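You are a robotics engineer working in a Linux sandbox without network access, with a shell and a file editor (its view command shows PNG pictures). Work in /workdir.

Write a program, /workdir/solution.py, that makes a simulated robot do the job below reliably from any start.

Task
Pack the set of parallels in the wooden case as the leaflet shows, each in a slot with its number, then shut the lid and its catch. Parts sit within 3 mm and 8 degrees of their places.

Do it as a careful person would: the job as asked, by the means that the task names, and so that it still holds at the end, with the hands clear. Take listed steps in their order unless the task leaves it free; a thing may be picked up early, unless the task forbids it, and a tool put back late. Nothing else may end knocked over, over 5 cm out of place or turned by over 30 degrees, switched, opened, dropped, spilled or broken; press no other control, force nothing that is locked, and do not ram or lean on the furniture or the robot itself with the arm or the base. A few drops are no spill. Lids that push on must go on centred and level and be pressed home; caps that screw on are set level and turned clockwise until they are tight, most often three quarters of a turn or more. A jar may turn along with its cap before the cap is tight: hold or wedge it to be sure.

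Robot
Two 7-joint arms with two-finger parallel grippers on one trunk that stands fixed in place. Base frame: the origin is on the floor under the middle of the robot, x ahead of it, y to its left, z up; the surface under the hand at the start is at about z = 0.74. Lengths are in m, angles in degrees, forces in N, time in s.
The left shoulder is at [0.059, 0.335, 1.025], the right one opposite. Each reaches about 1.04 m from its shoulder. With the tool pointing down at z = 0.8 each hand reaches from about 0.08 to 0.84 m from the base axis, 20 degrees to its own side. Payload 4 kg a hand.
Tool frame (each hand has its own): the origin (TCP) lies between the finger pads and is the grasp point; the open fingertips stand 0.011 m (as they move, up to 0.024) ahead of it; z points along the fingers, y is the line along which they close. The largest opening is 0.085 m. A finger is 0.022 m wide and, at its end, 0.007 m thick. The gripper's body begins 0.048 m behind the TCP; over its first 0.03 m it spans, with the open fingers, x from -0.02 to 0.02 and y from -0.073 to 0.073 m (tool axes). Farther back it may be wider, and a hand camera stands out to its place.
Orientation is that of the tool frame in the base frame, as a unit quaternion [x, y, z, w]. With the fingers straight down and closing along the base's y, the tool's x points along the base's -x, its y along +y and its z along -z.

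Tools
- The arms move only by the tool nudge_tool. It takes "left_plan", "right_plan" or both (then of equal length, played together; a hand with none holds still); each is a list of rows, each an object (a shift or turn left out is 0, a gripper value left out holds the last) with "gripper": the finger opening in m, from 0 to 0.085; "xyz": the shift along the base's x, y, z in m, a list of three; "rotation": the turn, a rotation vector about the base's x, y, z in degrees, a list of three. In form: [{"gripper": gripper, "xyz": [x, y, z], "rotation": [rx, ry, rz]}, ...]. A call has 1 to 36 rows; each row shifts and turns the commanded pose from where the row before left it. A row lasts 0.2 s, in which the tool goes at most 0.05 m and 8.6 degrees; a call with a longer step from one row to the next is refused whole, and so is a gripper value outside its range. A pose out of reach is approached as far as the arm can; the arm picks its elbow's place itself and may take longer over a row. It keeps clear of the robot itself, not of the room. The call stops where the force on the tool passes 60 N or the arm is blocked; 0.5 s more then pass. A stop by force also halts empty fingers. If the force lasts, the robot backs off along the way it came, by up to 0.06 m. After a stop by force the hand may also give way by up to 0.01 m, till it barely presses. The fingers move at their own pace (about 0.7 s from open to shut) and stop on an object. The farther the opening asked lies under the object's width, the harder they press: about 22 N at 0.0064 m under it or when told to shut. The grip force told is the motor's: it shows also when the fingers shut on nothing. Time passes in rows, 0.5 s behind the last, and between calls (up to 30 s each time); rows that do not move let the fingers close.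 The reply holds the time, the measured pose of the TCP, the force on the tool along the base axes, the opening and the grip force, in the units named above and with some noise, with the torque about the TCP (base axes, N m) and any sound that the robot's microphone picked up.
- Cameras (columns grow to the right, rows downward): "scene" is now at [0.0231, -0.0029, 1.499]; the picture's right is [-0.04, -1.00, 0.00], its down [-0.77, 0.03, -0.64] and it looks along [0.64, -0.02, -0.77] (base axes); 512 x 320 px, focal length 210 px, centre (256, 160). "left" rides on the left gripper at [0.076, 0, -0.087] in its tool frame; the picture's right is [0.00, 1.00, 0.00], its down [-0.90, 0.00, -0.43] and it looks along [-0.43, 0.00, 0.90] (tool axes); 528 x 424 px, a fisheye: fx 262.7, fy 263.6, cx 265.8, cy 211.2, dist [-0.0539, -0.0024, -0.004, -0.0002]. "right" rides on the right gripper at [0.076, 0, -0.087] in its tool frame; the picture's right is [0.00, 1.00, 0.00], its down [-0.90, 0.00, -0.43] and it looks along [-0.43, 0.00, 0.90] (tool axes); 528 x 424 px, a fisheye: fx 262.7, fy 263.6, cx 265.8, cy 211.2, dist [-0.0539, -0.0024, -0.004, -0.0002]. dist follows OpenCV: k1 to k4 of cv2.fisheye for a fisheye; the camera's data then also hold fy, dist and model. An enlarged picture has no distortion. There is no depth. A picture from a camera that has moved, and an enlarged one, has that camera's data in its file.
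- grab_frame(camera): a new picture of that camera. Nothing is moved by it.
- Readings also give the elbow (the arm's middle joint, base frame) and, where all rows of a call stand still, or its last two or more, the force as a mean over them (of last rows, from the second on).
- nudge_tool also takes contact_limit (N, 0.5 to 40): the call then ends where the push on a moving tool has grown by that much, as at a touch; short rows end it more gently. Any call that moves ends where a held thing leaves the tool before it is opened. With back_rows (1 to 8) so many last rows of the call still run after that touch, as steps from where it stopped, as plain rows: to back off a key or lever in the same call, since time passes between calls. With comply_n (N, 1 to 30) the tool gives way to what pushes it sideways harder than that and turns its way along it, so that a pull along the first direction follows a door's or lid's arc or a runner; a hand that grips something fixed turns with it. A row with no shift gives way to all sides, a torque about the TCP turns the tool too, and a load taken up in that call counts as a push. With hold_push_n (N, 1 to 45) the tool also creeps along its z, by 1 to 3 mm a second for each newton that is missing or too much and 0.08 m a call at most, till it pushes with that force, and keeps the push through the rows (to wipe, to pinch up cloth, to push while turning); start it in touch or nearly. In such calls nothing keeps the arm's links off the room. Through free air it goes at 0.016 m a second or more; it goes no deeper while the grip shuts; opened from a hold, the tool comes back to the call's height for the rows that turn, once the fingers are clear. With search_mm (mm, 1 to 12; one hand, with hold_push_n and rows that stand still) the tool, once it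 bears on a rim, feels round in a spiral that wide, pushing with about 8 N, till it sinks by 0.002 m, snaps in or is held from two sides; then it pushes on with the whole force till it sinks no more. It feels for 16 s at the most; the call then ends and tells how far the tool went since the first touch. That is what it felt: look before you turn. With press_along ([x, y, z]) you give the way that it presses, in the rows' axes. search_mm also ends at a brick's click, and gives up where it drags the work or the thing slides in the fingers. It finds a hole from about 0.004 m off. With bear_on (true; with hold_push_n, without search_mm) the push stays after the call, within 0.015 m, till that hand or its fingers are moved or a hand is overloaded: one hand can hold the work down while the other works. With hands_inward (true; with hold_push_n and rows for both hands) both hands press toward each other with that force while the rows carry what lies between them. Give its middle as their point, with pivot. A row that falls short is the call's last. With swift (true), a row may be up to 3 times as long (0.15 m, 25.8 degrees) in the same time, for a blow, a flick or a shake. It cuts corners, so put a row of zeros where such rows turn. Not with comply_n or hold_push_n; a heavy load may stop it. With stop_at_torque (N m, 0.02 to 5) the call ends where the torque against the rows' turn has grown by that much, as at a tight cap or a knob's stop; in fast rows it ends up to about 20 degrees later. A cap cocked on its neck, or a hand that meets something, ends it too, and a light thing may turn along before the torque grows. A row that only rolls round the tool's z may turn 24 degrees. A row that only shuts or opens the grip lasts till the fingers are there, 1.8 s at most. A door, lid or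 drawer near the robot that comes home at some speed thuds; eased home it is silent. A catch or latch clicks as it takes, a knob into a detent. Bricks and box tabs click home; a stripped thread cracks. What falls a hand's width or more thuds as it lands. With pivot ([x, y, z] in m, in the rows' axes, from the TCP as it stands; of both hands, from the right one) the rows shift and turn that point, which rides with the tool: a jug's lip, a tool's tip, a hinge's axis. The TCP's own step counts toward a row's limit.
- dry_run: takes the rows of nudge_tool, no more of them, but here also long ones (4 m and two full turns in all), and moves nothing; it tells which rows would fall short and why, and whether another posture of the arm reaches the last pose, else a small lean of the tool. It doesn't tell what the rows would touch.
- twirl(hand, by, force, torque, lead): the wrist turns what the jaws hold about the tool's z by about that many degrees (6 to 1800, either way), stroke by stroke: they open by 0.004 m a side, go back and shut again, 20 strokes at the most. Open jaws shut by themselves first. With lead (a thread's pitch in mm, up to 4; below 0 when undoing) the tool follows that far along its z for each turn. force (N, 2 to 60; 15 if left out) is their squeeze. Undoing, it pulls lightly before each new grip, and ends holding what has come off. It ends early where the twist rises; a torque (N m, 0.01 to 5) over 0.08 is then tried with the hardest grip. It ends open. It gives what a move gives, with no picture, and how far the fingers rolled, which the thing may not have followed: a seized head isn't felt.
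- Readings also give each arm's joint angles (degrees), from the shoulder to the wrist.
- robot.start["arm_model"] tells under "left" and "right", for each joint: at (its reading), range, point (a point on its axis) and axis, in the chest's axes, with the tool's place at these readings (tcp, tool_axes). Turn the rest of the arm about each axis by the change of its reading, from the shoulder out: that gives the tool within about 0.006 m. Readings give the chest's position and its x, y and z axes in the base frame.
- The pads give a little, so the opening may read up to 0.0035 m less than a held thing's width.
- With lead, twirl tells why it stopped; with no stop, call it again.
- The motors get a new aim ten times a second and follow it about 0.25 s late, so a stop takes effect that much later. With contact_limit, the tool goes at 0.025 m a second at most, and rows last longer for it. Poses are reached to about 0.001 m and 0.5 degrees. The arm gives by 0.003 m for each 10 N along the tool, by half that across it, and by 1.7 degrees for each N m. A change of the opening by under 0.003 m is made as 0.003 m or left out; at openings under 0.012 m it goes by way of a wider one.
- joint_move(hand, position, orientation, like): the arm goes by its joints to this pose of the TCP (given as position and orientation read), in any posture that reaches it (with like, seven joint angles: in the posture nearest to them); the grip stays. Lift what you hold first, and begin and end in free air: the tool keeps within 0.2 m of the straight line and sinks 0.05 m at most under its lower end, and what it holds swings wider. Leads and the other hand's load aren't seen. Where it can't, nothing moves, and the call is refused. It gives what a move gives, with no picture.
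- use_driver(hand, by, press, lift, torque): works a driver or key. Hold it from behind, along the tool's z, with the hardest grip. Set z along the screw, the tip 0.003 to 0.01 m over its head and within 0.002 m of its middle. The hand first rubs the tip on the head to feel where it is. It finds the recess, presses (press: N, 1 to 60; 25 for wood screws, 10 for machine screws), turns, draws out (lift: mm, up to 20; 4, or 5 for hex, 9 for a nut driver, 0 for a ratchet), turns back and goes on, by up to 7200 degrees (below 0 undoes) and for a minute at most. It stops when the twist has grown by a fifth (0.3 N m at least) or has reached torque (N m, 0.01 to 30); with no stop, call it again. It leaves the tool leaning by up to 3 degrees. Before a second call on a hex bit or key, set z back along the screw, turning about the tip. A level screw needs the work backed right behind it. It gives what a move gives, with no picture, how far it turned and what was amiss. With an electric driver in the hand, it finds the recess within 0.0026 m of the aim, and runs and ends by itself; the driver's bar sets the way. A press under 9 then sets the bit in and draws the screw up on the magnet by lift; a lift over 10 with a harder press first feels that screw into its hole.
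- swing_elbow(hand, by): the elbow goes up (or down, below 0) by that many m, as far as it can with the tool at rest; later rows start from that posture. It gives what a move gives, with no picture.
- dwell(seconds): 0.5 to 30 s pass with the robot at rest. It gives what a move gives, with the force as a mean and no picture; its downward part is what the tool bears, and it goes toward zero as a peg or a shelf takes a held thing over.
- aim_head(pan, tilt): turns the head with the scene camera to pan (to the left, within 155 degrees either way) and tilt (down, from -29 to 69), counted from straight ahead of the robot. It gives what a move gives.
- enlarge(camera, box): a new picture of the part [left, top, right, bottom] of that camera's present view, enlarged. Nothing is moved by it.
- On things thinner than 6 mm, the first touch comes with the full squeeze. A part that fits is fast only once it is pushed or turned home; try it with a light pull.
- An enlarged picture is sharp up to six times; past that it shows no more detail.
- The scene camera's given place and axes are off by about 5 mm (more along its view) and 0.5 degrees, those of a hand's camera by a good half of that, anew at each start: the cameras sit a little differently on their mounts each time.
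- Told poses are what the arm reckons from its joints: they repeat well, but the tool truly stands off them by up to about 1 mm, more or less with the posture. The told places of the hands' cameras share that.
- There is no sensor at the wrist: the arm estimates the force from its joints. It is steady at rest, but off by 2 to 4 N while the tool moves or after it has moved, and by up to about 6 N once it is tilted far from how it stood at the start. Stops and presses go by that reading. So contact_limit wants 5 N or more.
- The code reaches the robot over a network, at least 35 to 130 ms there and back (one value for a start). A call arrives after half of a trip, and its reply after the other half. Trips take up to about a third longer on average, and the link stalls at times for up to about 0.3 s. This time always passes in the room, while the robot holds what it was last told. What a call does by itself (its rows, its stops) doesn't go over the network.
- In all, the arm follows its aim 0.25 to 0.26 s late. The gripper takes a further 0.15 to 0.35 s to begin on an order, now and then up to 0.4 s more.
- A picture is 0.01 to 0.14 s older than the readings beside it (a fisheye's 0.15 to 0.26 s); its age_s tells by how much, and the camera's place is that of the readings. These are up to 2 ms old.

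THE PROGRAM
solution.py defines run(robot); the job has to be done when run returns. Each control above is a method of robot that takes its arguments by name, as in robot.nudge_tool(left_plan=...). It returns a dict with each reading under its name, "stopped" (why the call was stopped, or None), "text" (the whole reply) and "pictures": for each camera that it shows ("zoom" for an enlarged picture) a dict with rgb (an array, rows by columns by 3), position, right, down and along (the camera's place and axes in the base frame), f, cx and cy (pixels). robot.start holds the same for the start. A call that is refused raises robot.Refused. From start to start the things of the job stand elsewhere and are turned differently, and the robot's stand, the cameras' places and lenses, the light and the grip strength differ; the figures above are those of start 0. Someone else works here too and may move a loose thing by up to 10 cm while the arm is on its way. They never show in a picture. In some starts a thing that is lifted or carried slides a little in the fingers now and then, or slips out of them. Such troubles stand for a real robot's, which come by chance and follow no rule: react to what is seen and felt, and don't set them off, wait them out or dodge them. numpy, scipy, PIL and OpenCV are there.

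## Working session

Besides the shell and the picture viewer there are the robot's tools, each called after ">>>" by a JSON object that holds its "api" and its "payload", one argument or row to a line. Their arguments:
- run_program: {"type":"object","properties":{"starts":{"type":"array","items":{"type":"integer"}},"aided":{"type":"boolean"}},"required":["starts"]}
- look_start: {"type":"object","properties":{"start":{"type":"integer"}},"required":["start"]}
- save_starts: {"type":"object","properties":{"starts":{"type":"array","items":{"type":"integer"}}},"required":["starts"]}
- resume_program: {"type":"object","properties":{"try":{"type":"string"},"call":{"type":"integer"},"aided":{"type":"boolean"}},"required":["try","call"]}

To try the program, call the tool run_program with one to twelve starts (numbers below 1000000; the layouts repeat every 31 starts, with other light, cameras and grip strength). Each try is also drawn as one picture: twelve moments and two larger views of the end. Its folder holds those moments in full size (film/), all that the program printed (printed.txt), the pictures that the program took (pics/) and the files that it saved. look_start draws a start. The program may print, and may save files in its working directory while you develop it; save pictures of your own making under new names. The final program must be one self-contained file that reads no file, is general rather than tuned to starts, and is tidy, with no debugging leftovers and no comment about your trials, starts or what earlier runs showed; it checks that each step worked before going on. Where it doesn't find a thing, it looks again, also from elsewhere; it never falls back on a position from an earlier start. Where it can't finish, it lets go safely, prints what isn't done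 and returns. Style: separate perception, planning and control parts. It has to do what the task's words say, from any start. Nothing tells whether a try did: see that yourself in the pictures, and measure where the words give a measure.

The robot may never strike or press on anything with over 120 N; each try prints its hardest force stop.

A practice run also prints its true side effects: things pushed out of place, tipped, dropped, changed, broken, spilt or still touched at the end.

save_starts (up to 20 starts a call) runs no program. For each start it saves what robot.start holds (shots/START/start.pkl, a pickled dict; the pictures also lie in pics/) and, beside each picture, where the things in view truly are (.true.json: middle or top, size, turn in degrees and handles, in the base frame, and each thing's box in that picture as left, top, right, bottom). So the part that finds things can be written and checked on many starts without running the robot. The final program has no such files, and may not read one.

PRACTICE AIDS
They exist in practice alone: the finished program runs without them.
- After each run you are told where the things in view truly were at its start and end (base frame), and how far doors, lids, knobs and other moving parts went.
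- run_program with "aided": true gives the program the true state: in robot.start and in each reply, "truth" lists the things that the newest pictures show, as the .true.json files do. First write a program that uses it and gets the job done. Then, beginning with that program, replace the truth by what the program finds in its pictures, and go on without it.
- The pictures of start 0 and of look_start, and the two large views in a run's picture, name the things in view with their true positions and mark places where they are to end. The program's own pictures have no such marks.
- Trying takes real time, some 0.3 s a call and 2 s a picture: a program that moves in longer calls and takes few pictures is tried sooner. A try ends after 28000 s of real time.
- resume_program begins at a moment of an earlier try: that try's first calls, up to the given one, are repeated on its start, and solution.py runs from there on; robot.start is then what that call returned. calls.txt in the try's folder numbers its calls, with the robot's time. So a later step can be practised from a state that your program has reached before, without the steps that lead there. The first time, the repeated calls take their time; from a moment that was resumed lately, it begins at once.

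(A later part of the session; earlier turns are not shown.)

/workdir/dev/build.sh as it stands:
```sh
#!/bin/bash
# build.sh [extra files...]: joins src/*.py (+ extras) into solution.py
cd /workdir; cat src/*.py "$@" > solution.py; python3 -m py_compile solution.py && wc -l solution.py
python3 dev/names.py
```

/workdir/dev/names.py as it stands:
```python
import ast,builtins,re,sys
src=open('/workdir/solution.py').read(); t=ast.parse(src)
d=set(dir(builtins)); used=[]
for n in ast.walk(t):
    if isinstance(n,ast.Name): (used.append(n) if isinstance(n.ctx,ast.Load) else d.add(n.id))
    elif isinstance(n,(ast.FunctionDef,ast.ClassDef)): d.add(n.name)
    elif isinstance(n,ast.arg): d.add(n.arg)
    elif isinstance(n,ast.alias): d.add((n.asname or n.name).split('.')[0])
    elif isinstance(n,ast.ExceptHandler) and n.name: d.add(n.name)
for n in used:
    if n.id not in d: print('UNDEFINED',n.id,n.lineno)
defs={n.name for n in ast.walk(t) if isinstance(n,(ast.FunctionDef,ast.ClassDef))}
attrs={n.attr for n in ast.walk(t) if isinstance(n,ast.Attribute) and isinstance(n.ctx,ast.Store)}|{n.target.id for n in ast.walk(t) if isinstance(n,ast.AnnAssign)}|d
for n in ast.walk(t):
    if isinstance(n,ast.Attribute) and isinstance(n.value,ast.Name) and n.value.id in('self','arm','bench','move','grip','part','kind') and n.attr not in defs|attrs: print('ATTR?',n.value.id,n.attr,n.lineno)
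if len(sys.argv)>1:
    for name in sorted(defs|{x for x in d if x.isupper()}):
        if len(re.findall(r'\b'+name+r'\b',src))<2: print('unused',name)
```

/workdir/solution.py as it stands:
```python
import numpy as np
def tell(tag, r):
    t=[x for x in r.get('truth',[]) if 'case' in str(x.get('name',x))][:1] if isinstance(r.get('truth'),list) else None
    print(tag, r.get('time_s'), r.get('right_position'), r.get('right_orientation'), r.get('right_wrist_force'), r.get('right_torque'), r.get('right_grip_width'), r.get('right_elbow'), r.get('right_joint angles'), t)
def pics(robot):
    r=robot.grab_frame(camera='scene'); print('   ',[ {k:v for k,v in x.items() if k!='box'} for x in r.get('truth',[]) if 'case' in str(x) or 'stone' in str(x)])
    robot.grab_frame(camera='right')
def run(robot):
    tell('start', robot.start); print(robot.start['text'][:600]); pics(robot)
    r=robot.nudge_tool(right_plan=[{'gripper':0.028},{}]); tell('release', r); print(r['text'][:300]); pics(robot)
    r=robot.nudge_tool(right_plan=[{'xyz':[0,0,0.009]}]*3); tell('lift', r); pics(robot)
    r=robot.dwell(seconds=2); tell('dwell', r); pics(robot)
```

>>> {"api": "resume_program", "payload": {
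  "try": "033_start174",
  "call": 102,
  "aided": true
}}

```text
start 174: the program ran to its end; ended at 239 s after 11 calls; force stops 0; side effects: par lid is still touched; picture: runs/034_start174/film.png
truly, at the start (base frame, m): wooden case middle [0.774, -0.021, 0.754], turned 102.0 degrees; steel parallel middle [0.486, 0.245, 0.76], turned -90.0 degrees; steel parallel middle [0.518, 0.245, 0.756], turned -90.0 degrees; steel parallel middle [0.55, 0.245, 0.766], turned -90.0 degrees; steel parallel middle [0.582, 0.245, 0.758], turned -90.0 degrees; steel parallel middle [0.614, 0.245, 0.764], turned -90.0 degrees; steel parallel middle [0.646, 0.245, 0.77], turned -90.0 degrees; steel parallel middle [0.678, 0.245, 0.762], turned -90.0 degrees; steel parallel middle [0.71, 0.245, 0.768], turned -90.0 degrees; steel parallel middle [0.486, -0.295, 0.758], turned -90.0 degrees; steel parallel middle [0.518, -0.295, 0.762], turned -90.0 degrees; steel parallel middle [0.55, -0.295, 0.756], turned -90.0 degrees; steel parallel middle [0.582, -0.295, 0.768], turned -90.0 degrees; steel parallel middle [0.614, -0.295, 0.76], turned -90.0 degrees; steel parallel middle [0.646, -0.295, 0.766], turned -90.0 degrees; steel parallel middle [0.678, -0.295, 0.77], turned -90.0 degrees
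truly, at the end (base frame, m): wooden case middle [0.735, -0.024, 0.771], turned 103.0 degrees; steel parallel middle [0.486, 0.245, 0.76], turned -90.0 degrees; steel parallel middle [0.518, 0.245, 0.756], turned -90.0 degrees; steel parallel middle [0.55, 0.245, 0.766], turned -90.0 degrees; steel parallel middle [0.582, 0.245, 0.758], turned -90.0 degrees; steel parallel middle [0.614, 0.245, 0.764], turned -90.0 degrees; steel parallel middle [0.646, 0.245, 0.77], turned -90.0 degrees; steel parallel middle [0.678, 0.245, 0.762], turned -90.0 degrees; steel parallel middle [0.71, 0.245, 0.768], turned -90.0 degrees; steel parallel middle [0.486, -0.295, 0.758], turned -90.0 degrees; steel parallel middle [0.518, -0.295, 0.762], turned -90.0 degrees; steel parallel middle [0.55, -0.295, 0.756], turned -90.0 degrees; steel parallel middle [0.582, -0.295, 0.768], turned -90.0 degrees; steel parallel middle [0.614, -0.295, 0.76], turned -90.0 degrees; steel parallel middle [0.646, -0.295, 0.766], turned -90.0 degrees; steel parallel middle [0.678, -0.295, 0.77], turned -90.0 degrees
[0.738, 0.806]}]
time_s: 231.9
left_position: [0.4184, 0.4796, 1.071]
left_orientation: [1.0, -0.001, 0.003, 0.001]
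left_wrist_force: [-0.2, -0.1, 1.3]
left_torque: [0.13, 0.09, 0.1]
left_grip_width: 0.0248
left_finger_force: 0.1
left_joint angles: [-22.9, 10.7, 0.2, 89.9, -0.3, 79.1, 23.2]
left_elbow: [0.13, 0.3649, 1.4381]
right_position: [0.6466, -0.0167, 0.8072]
right_orientation: [0.979, 0.099, 0.176, -0.021]
right_wrist_force: [5.4, -0.6, 10.2]
right_torque: [0.17, 0.34, 0.13]
right_grip_width: 0.016
right_finger_force: 22.5
right_joint angles: [33.1, 49.5, 3.9, 80.3, 6.5, 31.1, -24.4]
right_elbow: [0.33
    [{'name': 'wooden case', 'centre': [0.735, -0.024, 0.772], 'size': [0.276, 0.201, 0.028], 'yaw': 103.0, 'tilt': 12, 'foot_top_z': [0.738, 0.806]}]
release 234.4 [0.6486, -0.0167, 0.8076] [0.981, 0.097, 0.164, -0.018] [0.6, 2.3, -1.1] [-0.28, 0.2, -0.17] 0.028 [0.3352, -0.1598, 1.2939] [32.6, 50.1, 3.5, 78.0, 6.1, 34.1, -24.0] [{'name': 'wooden case', 'centre': [0.735, -0.024, 0.77], 'size': [0.276, 0.201, 0.028], 'yaw': 103.0, 'tilt': 10, 'foot_top_z': [0.738, 0.801]}]
time_s: 234.4
left_position: [0.4185, 0.4797, 1.0709]
left_orientation: [1.0, -0.001, 0.003, 0.001]
left_wrist_force: [-0.4, 0.0, 1.1]
left_mean force: [-0.43, 0.04, 1.22]
left_torque: [0.12, 0.05, 0.1]
left_grip_width: 0.0248
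left_finger_force: 0.1
left_joint angles: [-22.9, 10.7, 0.2, 89.9, -0.3, 
    [{'name': 'wooden case', 'centre': [0.735, -0.024, 0.77], 'size': [0.276, 0.201, 0.028], 'yaw': 103.0, 'tilt': 10, 'foot_top_z': [0.738, 0.801]}]
lift 235.7 [0.6411, -0.0171, 0.8234] [0.98, 0.101, 0.169, -0.017] [2.9, 1.3, -2.6] [-0.29, 0.26, -0.05] 0.028 [0.3239, -0.1629, 1.3069] [33.4, 47.8, 3.9, 79.9, 6.5, 34.0, -24.2] [{'name': 'wooden case', 'centre': [0.735, -0.024, 0.772], 'size': [0.276, 0.201, 0.028], 'yaw': 103.0, 'tilt': 11, 'foot_top_z': [0.738, 0.805]}]
    [{'name': 'wooden case', 'centre': [0.735, -0.024, 0.772], 'size': [0.276, 0.201, 0.028], 'yaw': 103.0, 'tilt': 11, 'foot_top_z': [0.738, 0.805]}]
dwell 238.5 [0.6411, -0.0169, 0.8234] [0.98, 0.102, 0.169, -0.018] [2.4, 1.6, -2.3] [-0.36, 0.24, -0.07] 0.028 [0.3239, -0.1629, 1.3069] [33.2, 47.9, 3.7, 79.8, 6.4, 34.1, -24.0] [{'name': 'wooden case', 'centre': [0.735, -0.024, 0.771], 'size': [0.276, 0.201, 0.028], 'yaw': 103.0, 'tilt': 11, 'foot_top_z': [0.738, 0.805]}]
    [{'name': 'wooden case', 'centre': [0.735, -0.024, 0.771], 'size': [0.276, 0.201, 0.028], 'yaw': 103.0, 'tilt': 11, 'foot_top_z': [0.738, 0.805]}]
```

```bash
cd /workdir && dev/build.sh dev/log.py >/dev/null; ls runs/034_start174/pics | grep png | tail -12; python3 - <<'EOF'
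import cv2,glob,numpy as np
fs=sorted(glob.glob('/workdir/runs/034_start174/pics/*.png'))[-8:]
ims=[cv2.resize(cv2.imread(f),(640,450)) for f in (fs[0],fs[1],fs[4],fs[5])]
cv2.imwrite('/workdir/pics/a.png',np.vstack([np.hstack(ims[:2]),np.hstack(ims[2:])]))
EOF
```

```text
129_scene.png
130_right.png
132_scene.png
133_right.png
135_scene.png
136_right.png
138_scene.png
139_right.png
```

View /workdir/pics/a.png

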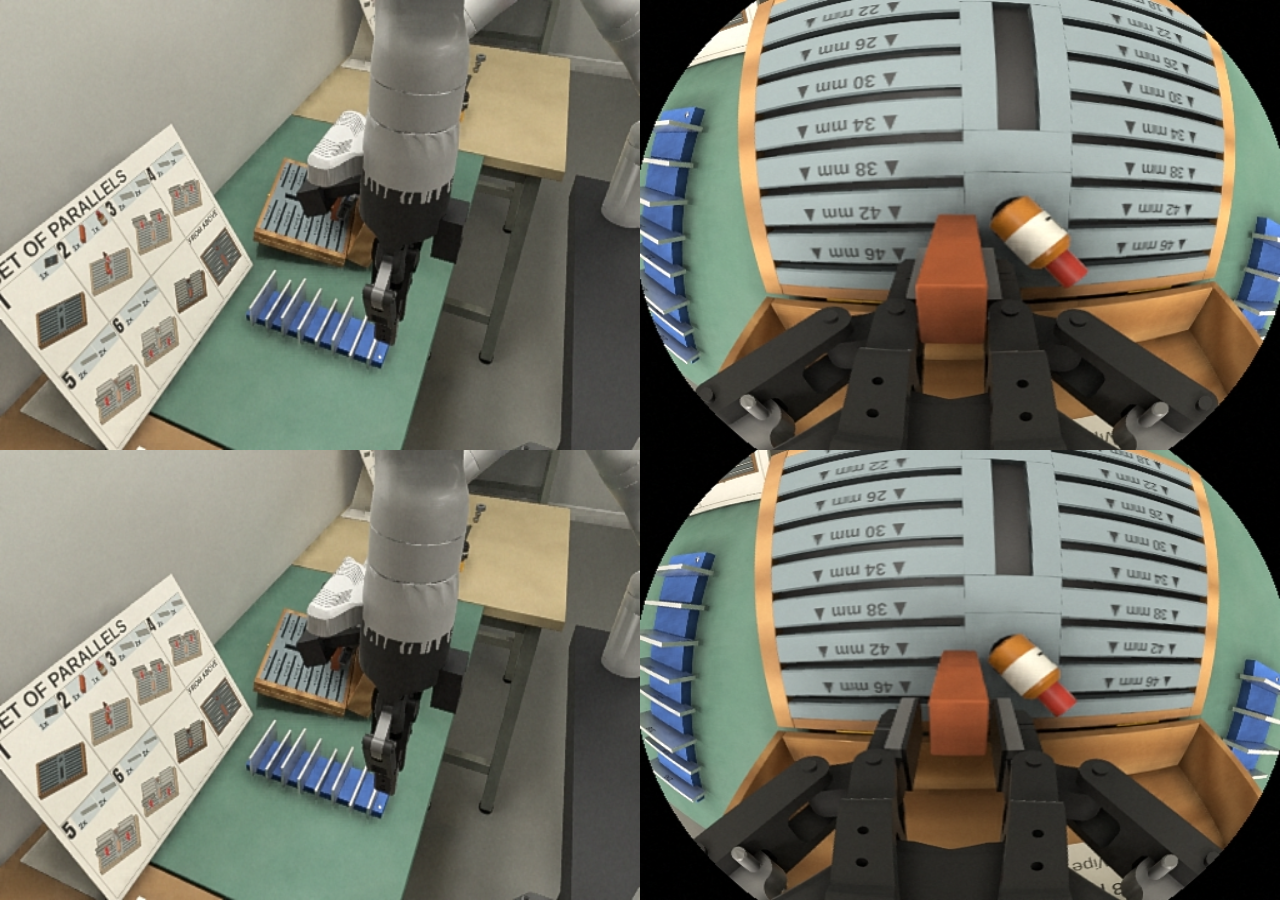

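```bash
cd /workdir && cat > solution.py <<'EOF'
import numpy as np
def tell(tag, r):
    print(tag, r.get('time_s'), r.get('right_position'), r.get('right_wrist_force'), r.get('right_torque'), r.get('right_grip_width'), r.get('right_finger_force'), r['stopped'])
def pics(robot):
    r=robot.grab_frame(camera='right'); print('   ',[(x['name'][:6],x['centre'],x['yaw'],x.get('tilt')) for x in r.get('truth',[]) if 'case' in str(x) or 'stone' in str(x)])
def run(robot):
    tell('start', robot.start); pics(robot)
    for k in range(7):
        r=robot.nudge_tool(right_plan=[{'xyz':[-0.005,0,0]}]*2, contact_limit=30); tell(k, r); pics(robot)
EOF
```

```text
(no output)
```

>>> {"api": "resume_program", "payload": {
  "try": "033_start174",
  "call": 101,
  "aided": true
}}

```text
start 174: the program ran to its end; ended at 232 s after 15 calls; force stops 0; side effects: par stone is still touched; picture: runs/035_start174/film.png
truly, at the start (base frame, m): wooden case middle [0.774, -0.021, 0.754], turned 102.0 degrees; steel parallel middle [0.486, 0.245, 0.76], turned -90.0 degrees; steel parallel middle [0.518, 0.245, 0.756], turned -90.0 degrees; steel parallel middle [0.55, 0.245, 0.766], turned -90.0 degrees; steel parallel middle [0.582, 0.245, 0.758], turned -90.0 degrees; steel parallel middle [0.614, 0.245, 0.764], turned -90.0 degrees; steel parallel middle [0.646, 0.245, 0.77], turned -90.0 degrees; steel parallel middle [0.678, 0.245, 0.762], turned -90.0 degrees; steel parallel middle [0.71, 0.245, 0.768], turned -90.0 degrees; steel parallel middle [0.486, -0.295, 0.758], turned -90.0 degrees; steel parallel middle [0.518, -0.295, 0.762], turned -90.0 degrees; steel parallel middle [0.55, -0.295, 0.756], turned -90.0 degrees; steel parallel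 middle [0.582, -0.295, 0.768], turned -90.0 degrees; steel parallel middle [0.614, -0.295, 0.76], turned -90.0 degrees; steel parallel middle [0.646, -0.295, 0.766], turned -90.0 degrees; steel parallel middle [0.678, -0.295, 0.77], turned -90.0 degrees
truly, at the end (base frame, m): wooden case middle [0.742, -0.023, 0.754], turned 102.0 degrees; steel parallel middle [0.486, 0.245, 0.76], turned -90.0 degrees; steel parallel middle [0.518, 0.245, 0.756], turned -90.0 degrees; steel parallel middle [0.55, 0.245, 0.766], turned -90.0 degrees; steel parallel middle [0.582, 0.245, 0.758], turned -90.0 degrees; steel parallel middle [0.614, 0.245, 0.764], turned -90.0 degrees; steel parallel middle [0.646, 0.245, 0.77], turned -90.0 degrees; steel parallel middle [0.678, 0.245, 0.762], turned -90.0 degrees; steel parallel middle [0.71, 0.245, 0.768], turned -90.0 degrees; steel parallel middle [0.486, -0.295, 0.758], turned -90.0 degrees; steel parallel middle [0.518, -0.295, 0.762], turned -90.0 degrees; steel parallel middle [0.55, -0.295, 0.756], turned -90.0 degrees; steel parallel middle [0.582, -0.295, 0.768], turned -90.0 degrees; steel parallel middle [0.614, -0.295, 0.76], turned -90.0 degrees; steel parallel middle [0.646, -0.295, 0.766], turned -90.0 degrees; steel parallel middle [0.678, -0.295, 0.77], turned -90.0 degrees
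start 224.9 [0.7901, -0.0174, 0.7957] [-2.1, 0.6, 0.1] [-0.1, -0.01, 0.08] 0.016 22.5 None
    [('wooden', [0.774, -0.021, 0.754], 102.0, 0)]
0 226.0 [0.7855, -0.0176, 0.7974] [8.4, 1.4, -0.9] [-0.04, -0.05, 0.08] 0.016 22.8 None
    [('wooden', [0.77, -0.022, 0.754], 102.0, 0)]
1 227.0 [0.7769, -0.0184, 0.8004] [7.9, 0.8, -1.5] [-0.21, -0.58, 0.08] 0.016 22.8 None
    [('wooden', [0.762, -0.022, 0.754], 102.0, 0)]
2 228.1 [0.7678, -0.0189, 0.8019] [10.0, 2.6, 1.5] [-0.23, -0.26, 0.08] 0.016 22.9 None
    [('wooden', [0.754, -0.023, 0.754], 102.0, 0)]
3 229.2 [0.76, -0.0194, 0.8039] [11.6, 0.0, 3.0] [-0.02, -0.1, 0.31] 0.016 22.7 None
    [('wooden', [0.748, -0.023, 0.754], 102.0, 0)]
4 230.2 [0.751, -0.0199, 0.8064] [12.4, -1.1, 3.3] [0.06, -0.4, 0.21] 0.016 22.8 None
    [('wooden', [0.743, -0.023, 0.754], 102.0, 0)]
5 231.3 [0.743, -0.0209, 0.8093] [13.6, -1.2, 6.7] [-0.13, -0.29, 0.07] 0.016 22.7 None
    [('wooden', [0.742, -0.023, 0.754], 102.0, 0)]
6 232.3 [0.7327, -0.0228, 0.8108] [10.3, -3.9, 9.4] [-0.21, -0.57, -0.08] 0.0164 23.1 None
    [('wooden', [0.742, -0.023, 0.754], 102.0, 0)]
```

```bash
cd /workdir && dev/build.sh dev/log.py >/dev/null; python3 - <<'EOF'
import cv2,glob,numpy as np
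fs=sorted(glob.glob('/workdir/runs/035_start174/pics/*right.png'))[-8:]
ims=[cv2.resize(cv2.imread(f)[60:330,150:380],(300,352)) for f in fs]
cv2.imwrite('/workdir/pics/a.png',np.vstack([np.hstack(ims[:4]),np.hstack(ims[4:])]))
EOF
grep -h -A3 "DRAG \[a" runs/0[23]*/log.txt | grep " leg\|DRAG" | cut -c13-110 | paste - - | head -40
```

```text
DRAG [array([-0.075,  0.   ,  0.   ])] 1.091338893471683	  leg [ 9.9 -0.8 -0.1] 0.0701
DRAG [array([-0.05,  0.  ,  0.  ])] 1.1550186523860795	  leg [10.2  1.9 -2.3] 0.07
DRAG [array([-0.025,  0.   ,  0.   ])] 0.9797212192035776	DRAG [array([-0.025,  0.   ,  0.   ])] 0.9797386522517249
  leg [ 8.9  1.4 -0.9] 0.0698	DRAG [array([-0.15,  0.  ,  0.  ])] 1.430429513107947
  leg [12.3 -0.2  0. ] 0.016	DRAG [array([-0.025,  0.025,  0.   ])] 1.0641829739914022
  leg [ 6.2 -5.8  0.6] 0.0699	DRAG [array([-0.025,  0.   ,  0.   ])] 0.9821648788852855
  leg [10.6 -0.3 -0.5] 0.07	DRAG [array([-0.   ,  0.025,  0.   ])] 1.0369704886450863
  leg [ 2.2 -6.8  0.8] 0.07	DRAG [array([-0.025, -0.05 ,  0.   ])] 1.0033921076073709
DRAG [array([-0.025,  0.   ,  0.   ])] 1.0841168327227169	  leg [ 8.2  2.4 -2.1] 0.07
DRAG [array([-0.15,  0.  ,  0.  ])] 1.4786758536262807	  leg [ 8.9 -0.1 -0.6] 0.0161
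DRAG [array([-0.12,  0.05,  0.  ]), array([-0.08,  0.  ,  0.  ])] 1.5844823003137982	  leg [10.  -4.8  1.1] 0.0168
DRAG [array([-0.1,  0. ,  0. ])] 1.2360410812379277	  leg [9.7 0.9 0.8] 0.0161
DRAG [array([-0.06 ,  0.025,  0.   ]), array([-0.14,  0.  ,  0.  ])] 1.6094661780636121	  leg [10.8 -4.3  0.8] 0.0163
DRAG [array([-0.05,  0.  ,  0.  ])] 1.046397219599041	  leg [10.7 -0.2  0.3] 0.07
DRAG [array([-0.125, -0.025,  0.   ])] 1.3965657247714105	  leg [ 9.9  1.7 -0.2] 0.016
DRAG [array([-0.   ,  0.025,  0.   ]), array([-0.1,  0. ,  0. ])] 1.003775280839497	  leg [ -1.4 -10.9   1.5] 0.0698
DRAG [array([-0.05,  0.  ,  0.  ])] 1.0464655501192657	  leg [12.  -0.9 -0.1] 0.07
DRAG [array([-0.025,  0.025,  0.   ])] 1.080459157186718	  leg [ 7.  -5.9 -0.5] 0.0699
DRAG [array([-0.025,  0.   ,  0.   ])] 0.9823544159822162	  leg [ 9.8 -1.6 -0.2] 0.07
DRAG [array([-0.   ,  0.025,  0.   ])] 1.0355738437192104	  leg [  0.1 -11.4  -0.8] 0.0701
DRAG [array([-0.025, -0.025,  0.   ])] 1.0037471154768123	  leg [ 6.4  5.9 -2.4] 0.0703
DRAG [array([-0.075,  0.   ,  0.   ])] 1.0825284957340666	  leg [10.1 -0.6  1.7] 0.07
DRAG [array([-0.05,  0.  ,  0.  ])] 1.1484469795203778	  leg [10.3 -0.5  0.2] 0.0701
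DRAG [array([-0.025,  0.   ,  0.   ])] 0.9807040762729009	  leg [11.5  2.6  0.6] 0.0701
DRAG [array([-0.025,  0.   ,  0.   ])] 1.0812207689378286	  leg [ 9.8  0.8 -0.8] 0.0699
DRAG [array([-0.15,  0.  ,  0.  ])] 1.4860954712376673	  leg [ 5.4 -0.6 10.2] 0.016
DRAG [array([-0.1,  0. ,  0. ])] 1.243546760506692	  leg [11.8 -0.9  0.1] 0.0158
DRAG [array([-0.06 ,  0.025,  0.   ]), array([-0.14,  0.  ,  0.  ])] 1.6362423123407304	  leg [10.1 -5.9  2.1] 0.0164
DRAG [array([-0.025,  0.   ,  0.   ])] 0.9826031452064721	  leg [10.7 -2.3  1.1] 0.07
DRAG [array([-0.025, -0.025,  0.   ])] 1.00452390457209	  leg [5.  7.8 0.1] 0.0699
DRAG [array([-0.075,  0.   ,  0.   ])] 1.0913638693306407	  leg [10.8 -1.9 -0.2] 0.07
```

View /workdir/pics/a.png

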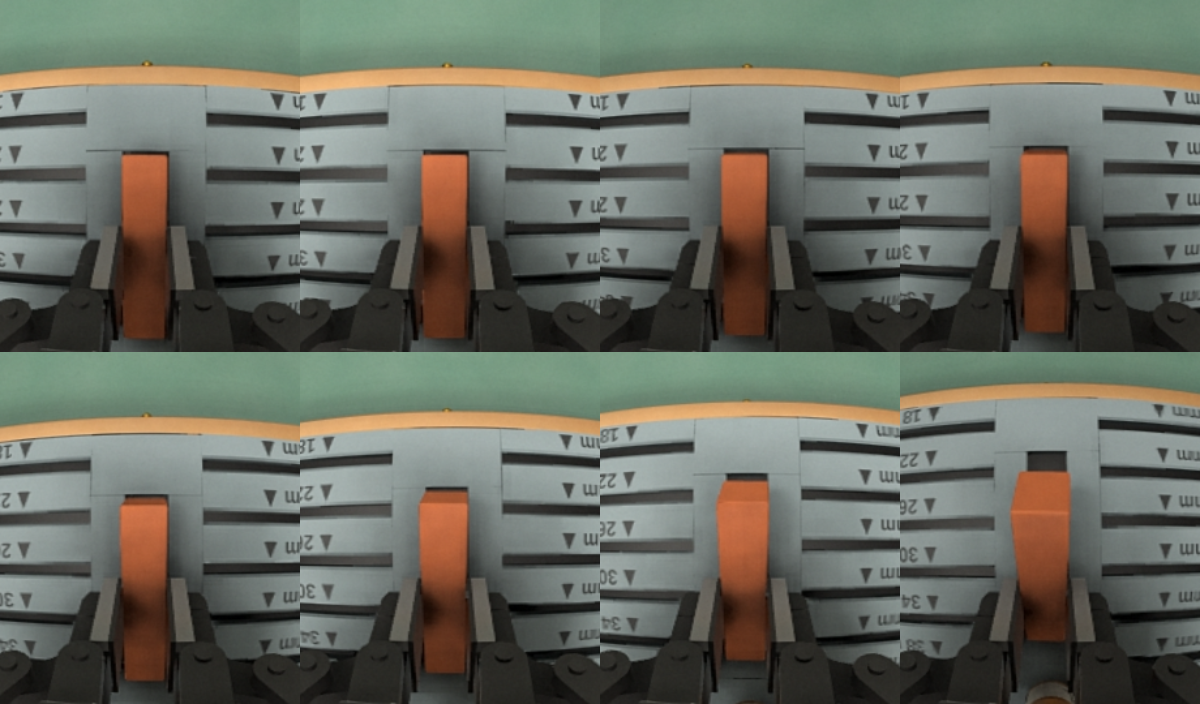

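```bash
cd /workdir; grep -v "guess\|stage\| case \[\|held\|pinch" runs/033_start180/log.txt | tail -22 | cut -c1-330; tail -5 runs/033_start180/calls.txt; grep -n "def refine_case" -A32 src/10_see.py; cat dev/mkresume.py
```

```text
 827.9 v102 TAKE 18 mm parallel left [1.6, 0.8, -0.1, -0.1, -0.1, 0.1] 0.7 cost 1.44 grip [-32.0, 0.0, 15.4]
 841.5 v102   elbow right 0.13858762458803286
 841.5 v102 STOPPED it found no way there; nothing moved
 841.5 v102 UNTWIST time_s: 863.0
left_position: [0.4388, 0.2343, 0.8434]
left_orientation: [0.708, -0.591, -0.135, 0.362]
left_wrist_force: [-0.4, 0.4, -0.7]
left_torque: [-0.14, 0.13, -0.08]
left_grip_width: 0.004
left_finger_force: 29.3
left_joint angles: [-3.4, 53.8, -3.5, 78.9, -17.7, 88.5, 87.1]
left_elbow: [0.3988, 0.3559, 1.2731]
right_position: [0.4173, -0.4791, 1.0708]
right_orientation: [1.0, -0.001, -0.001, -0.001]
right_wrist_force: [-0.1, 0.2, -0.9]
right_torque: [-0.02, 0.08, -0.04]
right_grip_width: 0.0301
right_finger_force: 0.1
right_joint angles: [34.1, 26.2, 86.2, 91.5, -26.2, 87.1, 53.1]
right_elbow: [0.2249, -0.232, 1.4]
chest position: [-0.0001, 0.0002, 1.025]
chest axes: [[1.0, 0.0, 0.0], [0.0, 1.0, 0.0], [0.0, 0.0, 1.0]]
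410 868.9 s nudge_tool
411 870.9 s nudge_tool
412 872.5 s nudge_tool
413 873.6 s nudge_tool
414 876.0 s nudge_tool
265:def refine_case(view, case, near, screens, calibrated=True):
266-    """The case's frame to a few tenths of a millimetre around a point of it, or None."""
267-    about = Frame(case.local(near) * [1, 1, 0])
268-    outline = case_outline() - [about.p, np.zeros(3)]
269-    level = Frame(np.r_[case.p[:2], INSERT_Z], case.R)
270-    freedom = leeway(2, 2, 0.4, 0, 0, 0.6) if calibrated else leeway(2, 2, 3, 0.3, 0.3, 0.6)
271-    fitted, support = fit_outline([view], [outline], level @ about, freedom, screens)
272-    return fitted @ about.inverse() if np.sum(support > 0.2) >= max(20, 0.78 * len(support)) else None
273-
274-
275-def refine_shut_case(view, case):
276-    """The case's frame by the top of its shut lid, or None if the lid is not seen to be shut."""
277-    outline = trace(sides(rectangle(*CASE_HALF) + LID_DEPTH * UP), 30)
278-    fitted, support = fit_outline([view], [outline], case, leeway(3, 3, 0.5, 0, 0, 1))
279-    log('  shut', show(case.inverse() @ fitted), len(support), np.mean(support > 0.3))
280-    return fitted if np.sum(support > 0.3) >= max(30, 0.7 * len(support)) else None
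281-
282-
283-def find_arrows(view, case, search):
284-    """Which of the insert's printed triangles show near their places, and at which pixels."""
285-    step, (width, height) = 0.2 * MM, ARROW_SIZE
286-    fine = Patch(Frame(np.zeros(3)), (4.6 * MM, 4.8 * MM), step / 4)
287-    rise = fine.xy[..., 1] / height + 1 / 3 + 0.1
288-    inside = (rise > 0) & (np.abs(fine.xy[..., 0]) < width / 2 * (1 - rise))
289-    pattern = cv2.GaussianBlur(np.float32(~inside), (0, 0), 6)[::4, ::4]
290-    mask = np.float32(spread(inside, 16) & (rise < 0.95))[::4, ::4]
291-    lift = np.array([0.0, 0.1 * height, 0.0])
292-    found, pixels = [], []
293-    for k in np.flatnonzero(view.shows(case(ARROWS), border=12)):
294-        patch = Patch(case @ Frame(ARROWS[k] + lift), fine.count * fine.step + search, step)
295-        flat = view.colours(patch.points).mean(axis=-1)
296-        scores = cv2.matchTemplate(flat, pattern, cv2.TM_CCOEFF_NORMED, mask=mask)
297-        score, place = peak(np.nan_to_num(scores, nan=0.0, posinf=0.0, neginf=0.0))
# mkresume.py RUN VIEW: writes dev/state.py (state at that view) and prints the call to resume at
exec(open('/workdir/dev/lib.py').read())
import base64,os
run,n=sys.argv[1],int(sys.argv[2]); s=int(run.split('start')[1])
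start=pickle.load(open(f'/workdir/shots/{s%31}/start.pkl','rb'))
arms={}; bench=None
for k in range(n,0,-1):
    f=f'/workdir/runs/{run}/v{k:03d}.pkl'
    if not os.path.exists(f): continue
    meta,hand,tool,mount,tint,opening,state,load,*_=pickle.load(open(f,'rb'))
    arms.setdefault(hand,(mount,tint,load if k==n else None)); bench=bench or state
pics={h:{k:v for k,v in start['pictures'][h].items() if k!='rgb'} for h in ('left','right')}
S=dict(arms=arms,bench=bench,pics=pics,model=start['arm_model'],chest=(start['chest position'],start['chest axes']))
open('/workdir/dev/state.py','w').write(f'''
import base64
STATE = pickle.loads(base64.b64decode({base64.b64encode(pickle.dumps(S))!r}))
KINDS = {{k.name: k for k in (STONE, BOTTLE, *PARALLELS.values())}}
def resumed(robot):
    class P:
        start = {{**robot.start, 'arm_model': STATE['model'], 'chest position': STATE['chest'][0], 'chest axes': STATE['chest'][1],
                 'pictures': {{h: {{**m, 'rgb': np.full((424, 528, 3), (60, 110, 80), np.uint8)}} for h, m in STATE['pics'].items()}}}}
        Refused = robot.Refused
        def __getattr__(self, name): return getattr(robot, name)
    proxy = P()
    if 'Proxy' in globals(): LOG['robot'] = proxy = Proxy(proxy)
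    job = Job(proxy); log(job=job); d = STATE['bench']
    for arm in job.arms:
        mount, arm.tint, load = STATE['arms'][arm.hand]; arm.mount = Frame(*mount)
        arm.load = load and Part(KINDS[load[0]], Frame(*load[1:]))
    job.bench = Bench(Box(Frame(d['top'][0]), d['top'][1]), [Frame(*r) for r in d['racks']], [Box(Frame(p, R), h) for p, R, h in d['leaflets']], Frame(*d['case']), [Part(KINDS[k], Frame(p, R), s) for k, p, R, s in d['parts']], d['lid'])
    return job
''')
calls=[l.split() for l in open(f'/workdir/runs/{run}/calls.txt')]
print('resume',run,'call',int([c for c in calls if c[-1] in ('enlarge','grab_frame')][n-1][0])-1)
```

View /workdir/runs/033_start180/film.png

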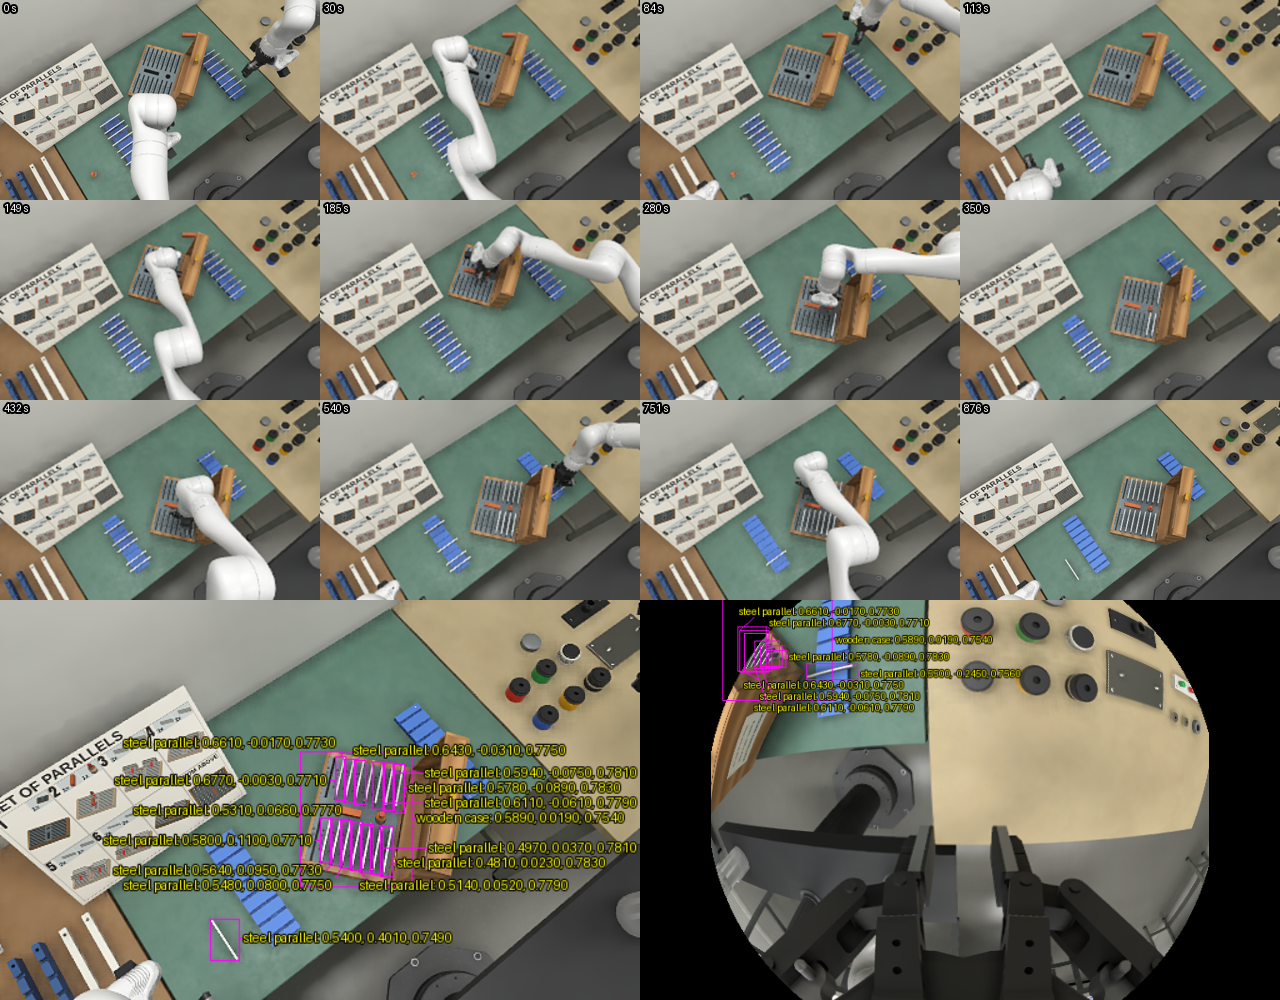

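```bash
cd /workdir && grep "^ *[0-9.]* v[0-9]" runs/033_start180/log.txt | grep -v "guess\|stage\| case \[\|held \[\|pinch\| seat" | tail -42 | cut -c1-230; grep -n "joint_move\|swing" runs/033_start180/calls.txt; grep -c "joint_move" runs/03[123]*/calls.txt | grep -v ":0"; grep -c swing runs/03[123]*/calls.txt | grep -v ":0" | wc -l
```

```text
  90.0 v013 SPOTS oil bottle [([0.576, 0.487], 250), ([0.564, 0.478], 130), ([0.56, 0.493], 110)]
 113.6 v014   elbow left 0.034189540430691556
 121.6 v017 FOUND oil bottle near [0.5763 0.4866] 4 moved []
 128.3 v018 TAKE oil bottle left [-0.1, 0.1, -0.0, 0.0, 0.0, -0.2] 0.46 cost 0.68 grip [-8.2, 0.0, 14.3]
 165.8 v022 TAKE oilstone right [-0.2, 0.2, 0.9, -0.0, 0.0, 0.1] 0.55 cost 1.9 grip [-30.6, 0.0, 15.7]
 191.6 v025 DRAG [array([-0.06 ,  0.025,  0.   ]), array([-0.14,  0.  ,  0.  ])] 1.6362423123407304
 213.0 v026 TAKE oilstone right [-0.2, -0.7, 0.1, -0.0, 0.0, 0.1] 0.6 cost 1.64 grip [-8.2, 0.0, 15.7]
 220.4 v026   leg [10.1 -5.9  2.1] 0.0164
 226.9 v026   leg [12.5  0.2  0.8] 0.0164
 232.5 v027   case None
 235.6 v028 CASE AGAIN [-2.8, -3.5, 0.1, 0.0, 0.0, 4.1]
 239.0 v029 DRAG [] None
 246.1 v030 TAKE 46 mm parallel right [0.6, -0.1, -0.1, 0.0, -0.0, -0.1] 0.64 cost 0.76 grip [-4.2, 0.0, 3.6]
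 290.0 v034 TAKE 46 mm parallel left [0.3, -0.1, -0.1, -0.0, -0.0, 0.0] 0.59 cost 0.65 grip [-4.2, 0.0, 3.6]
 321.0 v038 TAKE 42 mm parallel left [0.7, 0.3, -0.2, 0.0, -0.0, 0.2] 0.57 cost 0.95 grip [0.0, 0.0, 3.9]
 353.9 v042 TAKE 42 mm parallel right [0.7, 0.3, -0.1, -0.0, -0.0, 0.0] 0.69 cost 1.11 grip [0.0, 0.0, 3.9]
 386.1 v046 TAKE 38 mm parallel right [0.1, 0.0, -0.2, 0.0, -0.0, -0.1] 0.6 cost 1.06 grip [0.0, 0.0, 3.9]
 423.0 v050 TAKE 38 mm parallel left [0.3, -0.6, -0.1, -0.0, -0.0, 0.1] 0.56 cost 0.98 grip [0.0, 0.0, 3.9]
 450.4 v054 TAKE 34 mm parallel left [0.6, -0.2, -0.1, -0.0, -0.0, -0.0] 0.58 cost 1.12 grip [0.0, 0.0, 3.9]
 481.7 v058 TAKE 34 mm parallel right [0.7, 4.4, 0.0, -0.0, 0.0, -2.4] 0.28 cost 1.21 grip [0.0, 0.0, 3.9]
 481.7 v058 TROUBLE the 34 mm parallel is not where it was
 495.7 v062 FOUND 34 mm parallel near [ 0.7102 -0.2447] 4 moved []
 506.4 v063 TAKE 34 mm parallel right [0.0, 0.3, -0.6, 0.0, 0.0, -0.2] 0.56 cost 1.33 grip [0.0, 0.0, 11.9]
 540.1 v067 TAKE 30 mm parallel right [0.4, -0.0, -0.1, 0.0, -0.0, 0.2] 0.66 cost 1.77 grip [4.2, 0.0, 11.6]
 546.2 v067 !! right stopped in row 3 (right hand): the held thing left the tool; the commanded pose is now the measured one [] False [  6.1  37.3   4.3 102.3 -19.2  41.6 -78.1]
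 547.5 v067 TROUBLE the 30 mm parallel slipped out of the fingers
 560.2 v071 FOUND 30 mm parallel near [ 0.5188 -0.2496] 4 moved []
 572.3 v072 TAKE 30 mm parallel right [0.3, -0.4, -0.1, 0.0, -0.0, 0.0] 0.67 cost 1.76 grip [4.2, 0.0, 11.6]
 610.2 v076 TAKE 30 mm parallel left [0.3, -0.1, -0.1, 0.0, -0.0, 0.1] 0.63 cost 1.38 grip [0.0, 0.0, 11.9]
 638.2 v080 TAKE 26 mm parallel left [0.9, -0.6, -0.1, 0.0, -0.0, -0.0] 0.62 cost 1.43 grip [0.0, 0.0, 11.9]
 669.1 v084 TAKE 26 mm parallel right [0.4, 0.1, -0.2, 0.0, -0.0, -0.0] 0.64 cost 1.56 grip [0.0, 0.0, 11.9]
 700.4 v088 TAKE 22 mm parallel right [0.5, 0.0, -0.2, 0.0, -0.0, 0.1] 0.65 cost 1.77 grip [0.0, 0.0, 11.4]
 739.9 v092 TAKE 22 mm parallel left [0.4, -0.2, -0.1, 0.0, -0.0, -0.1] 0.7 cost 1.62 grip [-4.2, 0.0, 13.0]
 767.4 v096 TAKE 18 mm parallel left [0.6, -0.5, -0.1, 0.0, -0.0, -0.2] 0.73 cost 1.58 grip [-4.2, 0.0, 17.0]
 774.0 v096 TROUBLE the 18 mm parallel slipped out of the fingers
 789.8 v100 FOUND 18 mm parallel near [0.5183 0.2983] 4 moved []
 809.8 v101 TAKE 18 mm parallel right [1.2, -0.1, 0.7, -0.0, 0.0, 0.0] 0.72 cost 3.8 grip [-24.2, 24.5, -9.0]
 819.8 v101   elbow right 0.030211466311239832
 827.9 v102 TAKE 18 mm parallel left [1.6, 0.8, -0.1, -0.1, -0.1, 0.1] 0.7 cost 1.44 grip [-32.0, 0.0, 15.4]
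 841.5 v102   elbow right 0.13858762458803286
 841.5 v102 STOPPED it found no way there; nothing moved
 841.5 v102 UNTWIST time_s: 863.0
20:20 56.5 s swing_elbow
39:39 115.6 s swing_elbow
400:400 823.5 s swing_elbow
408:408 843.2 s swing_elbow
409:409 863.0 s joint_move
runs/031_start151/calls.txt:1
runs/033_start180/calls.txt:1
31
```

```bash
cd /workdir && sed -n 76,200p src/20_plan.py
```

```text
def ways_out(tools, distances):
    """Shifts that draw each tool off what it has between its fingers, as steeply as can be."""
    across = np.array([tool.R[:, 1] for tool in tools])
    return unit(UP + 1e-9 - across * across[:, 2:])[:, None] * np.array(distances)[:, None]


class Reach:
    """Where one arm can put its tool, with the elbow held up, and what it would touch there."""

    def __init__(self, shoulder):
        self.shoulder = np.array(shoulder)

    def outward(self, point):
        return azimuth(np.asarray(point)[..., :3] - self.shoulder)

    def pose(self, frame):
        return frame_pose(frame, self.outward(frame.p))

    def joints(self, poses, axes):
        wrist = poses[:, :3] - WRIST_TO_TCP * axes[:, :, 2]
        span = np.linalg.norm(wrist - self.shoulder, axis=1, keepdims=True)
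        along = (wrist - self.shoulder) / span
        foot = np.minimum((UPPER_ARM ** 2 - FOREARM ** 2 + span ** 2) / (2 * span), UPPER_ARM)
        rise = np.sqrt(UPPER_ARM ** 2 - foot ** 2)
        return self.shoulder + foot * along + rise * unit(UP - along * along[:, 2:]), wrist

    def slack(self, poses):
        """The least room to a joint's end; 1 is ample, and below 0 is too near."""
        poses = np.atleast_2d(poses)
        axes = pose_axes(poses)
        elbow, wrist = self.joints(poses, axes)
        forearm = unit(wrist - elbow)
        x, y, z = np.einsum('ni,nij->jn', forearm, axes)
        bend, roll = np.arccos(np.clip(z, -1, 1)), np.arctan2(y, x)
        planes = unit(np.cross(forearm, [self.shoulder - elbow, axes[:, :, 2]]) + 1e-9)
        twist = np.arccos(np.clip(np.sum(planes[0] * planes[1], axis=1), -1, 1))
        span = np.linalg.norm(wrist - self.shoulder, axis=1)
        wound = np.abs(poses[:, 3] - self.outward(wrist))
        return np.min([(0.724 - span) / 0.03, (span - 0.28) / 0.03,
                       (np.linalg.norm(wrist[:, :2], axis=1) - TRUNK_ROOM) / 0.03,
                       (112 * DEG - bend) / (10 * DEG), (bend - 15 * DEG) / (10 * DEG),
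                       (125 * DEG - twist) / (20 * DEG), (160 * DEG - np.abs(roll)) / (20 * DEG),
                       (170 * DEG - wound) / (20 * DEG)], axis=0)

    def clearance(self, poses, balls, boxes):
        """The least distance of the hand's balls, and of the arm, from the boxes (to 40 mm)."""
        poses = np.atleast_2d(poses)
        axes = pose_axes(poses)
        elbow, wrist = self.joints(poses, axes)
        share = np.linspace(0, 1, 7)[:, None]
        hand = poses[:, None, :3] + balls[:, :3] @ axes.transpose(0, 2, 1)
        arm = np.concatenate([elbow[:, None] + share * (end - elbow)[:, None]
                              for end in (wrist, self.shoulder)], axis=1)
        least = np.full(len(poses), 40 * MM)
        for points, radii in ((hand, balls[:, 3]), (arm, np.full(arm.shape[1], 55 * MM))):
            middles = points.mean(axis=0)
            sizes = np.linalg.norm(points - middles, axis=-1).max(axis=0) + radii
            for box in boxes:
                near = box.distance(middles) < sizes + 40 * MM
                if near.any():
                    gaps = box.distance(points[:, near]) - radii[near]
                    least = np.minimum(least, gaps.min(axis=1))
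        return least

    def boxes(self, tool, opening):
        """The arm with its tool at a frame, as boxes for the other arm to keep clear of."""
        (elbow,), (wrist,) = self.joints(tool.p[None], tool.R[None])
        spans = np.array([[[-42, -72, -135], [42, 72, -80]], [[40, -22, -132], [106, 22, -78]],
                          [[-48, -52, -360], [73, 52, -135]]]) * MM
        limbs = [Box(frame_along((elbow + end) / 2, unit(end - elbow)),
                     np.array([np.linalg.norm(end - elbow) / 2, 0, 0]) + 55 * MM)
                 for end in (wrist, self.shoulder)]
        return finger_boxes(tool, opening) + [Box.spanning(tool, *span) for span in spans] + limbs

    def leaned(self, poses):
        """The poses, leaned away from the shoulder by as little more as the arm needs."""
        out = np.c_[0 * poses[:, :4], unit(poses[:, :2] - self.shoulder[:2])]
        tries = poses + np.arange(0, 50, 5)[:, None, None] * DEG * out
        slack = self.slack(tries.reshape(-1, 6)).reshape(tries.shape[:2])
        return tries[np.minimum(slack, 0.4).argmax(axis=0), np.arange(len(poses))]


def lowest_clear(reach, poses, heights, balls, boxes):
    """The poses, each at the first of some heights at which it is clear and within reach."""
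    found = []
    for height in heights:
        poses[:, 2] = TABLE_Z + height
        tries = reach.leaned(poses)
        usable = reach.slack(tries) > 0
        for some in (slice(first, first + 40) for first in range(0, len(tries), 40)):
            usable[some] &= reach.clearance(tries[some], balls, boxes) > CLEARANCE + 3 * MM
        found.extend(tries[usable])
        poses = poses[~usable]
        if usable.all():
            break
    return found


def cheapest_way(nodes, cost, is_free):
    """The way from the first node to the second, or None; steps are checked only as needed."""
    lengths = pose_distance(nodes[:, None], nodes)
    near = lengths <= np.sort(lengths, axis=1)[:, :45][:, -1:]
    pairs = np.argwhere(near | near.T)
    graph = csr_array((cost(*nodes[pairs.T]) + 0.01, tuple(pairs.T)))
    for _ in range(400):
        onward, path = dijkstra(graph, indices=1, return_predecessors=True)[1], [0]
        while path[-1] > 1 or len(path) == 1:
            path.append(onward[path[-1]])
        if path[-1] != 1:
            return None
        blocked = [(b, a) for a, b in zip(path, path[1:]) if not is_free(tuple(nodes[a]), tuple(nodes[b]))]
        if not blocked:
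            return list(nodes[path])
        graph[tuple(np.transpose(blocked))] = np.inf
    return None


def find_route(reach, start, goal, balls, boxes, hazard=None, gates=None):
    """Poses that lead from start to goal clear of the boxes, by a roadmap.

    A way's cost is its length, weighted by the hazard at its points if that is given.
    The gates are poses worth trying in narrow places.
    """
    ends = np.array([start, goal])
    room = np.minimum(reach.clearance(ends, balls, boxes) - 1.5 * MM, CLEARANCE)
```

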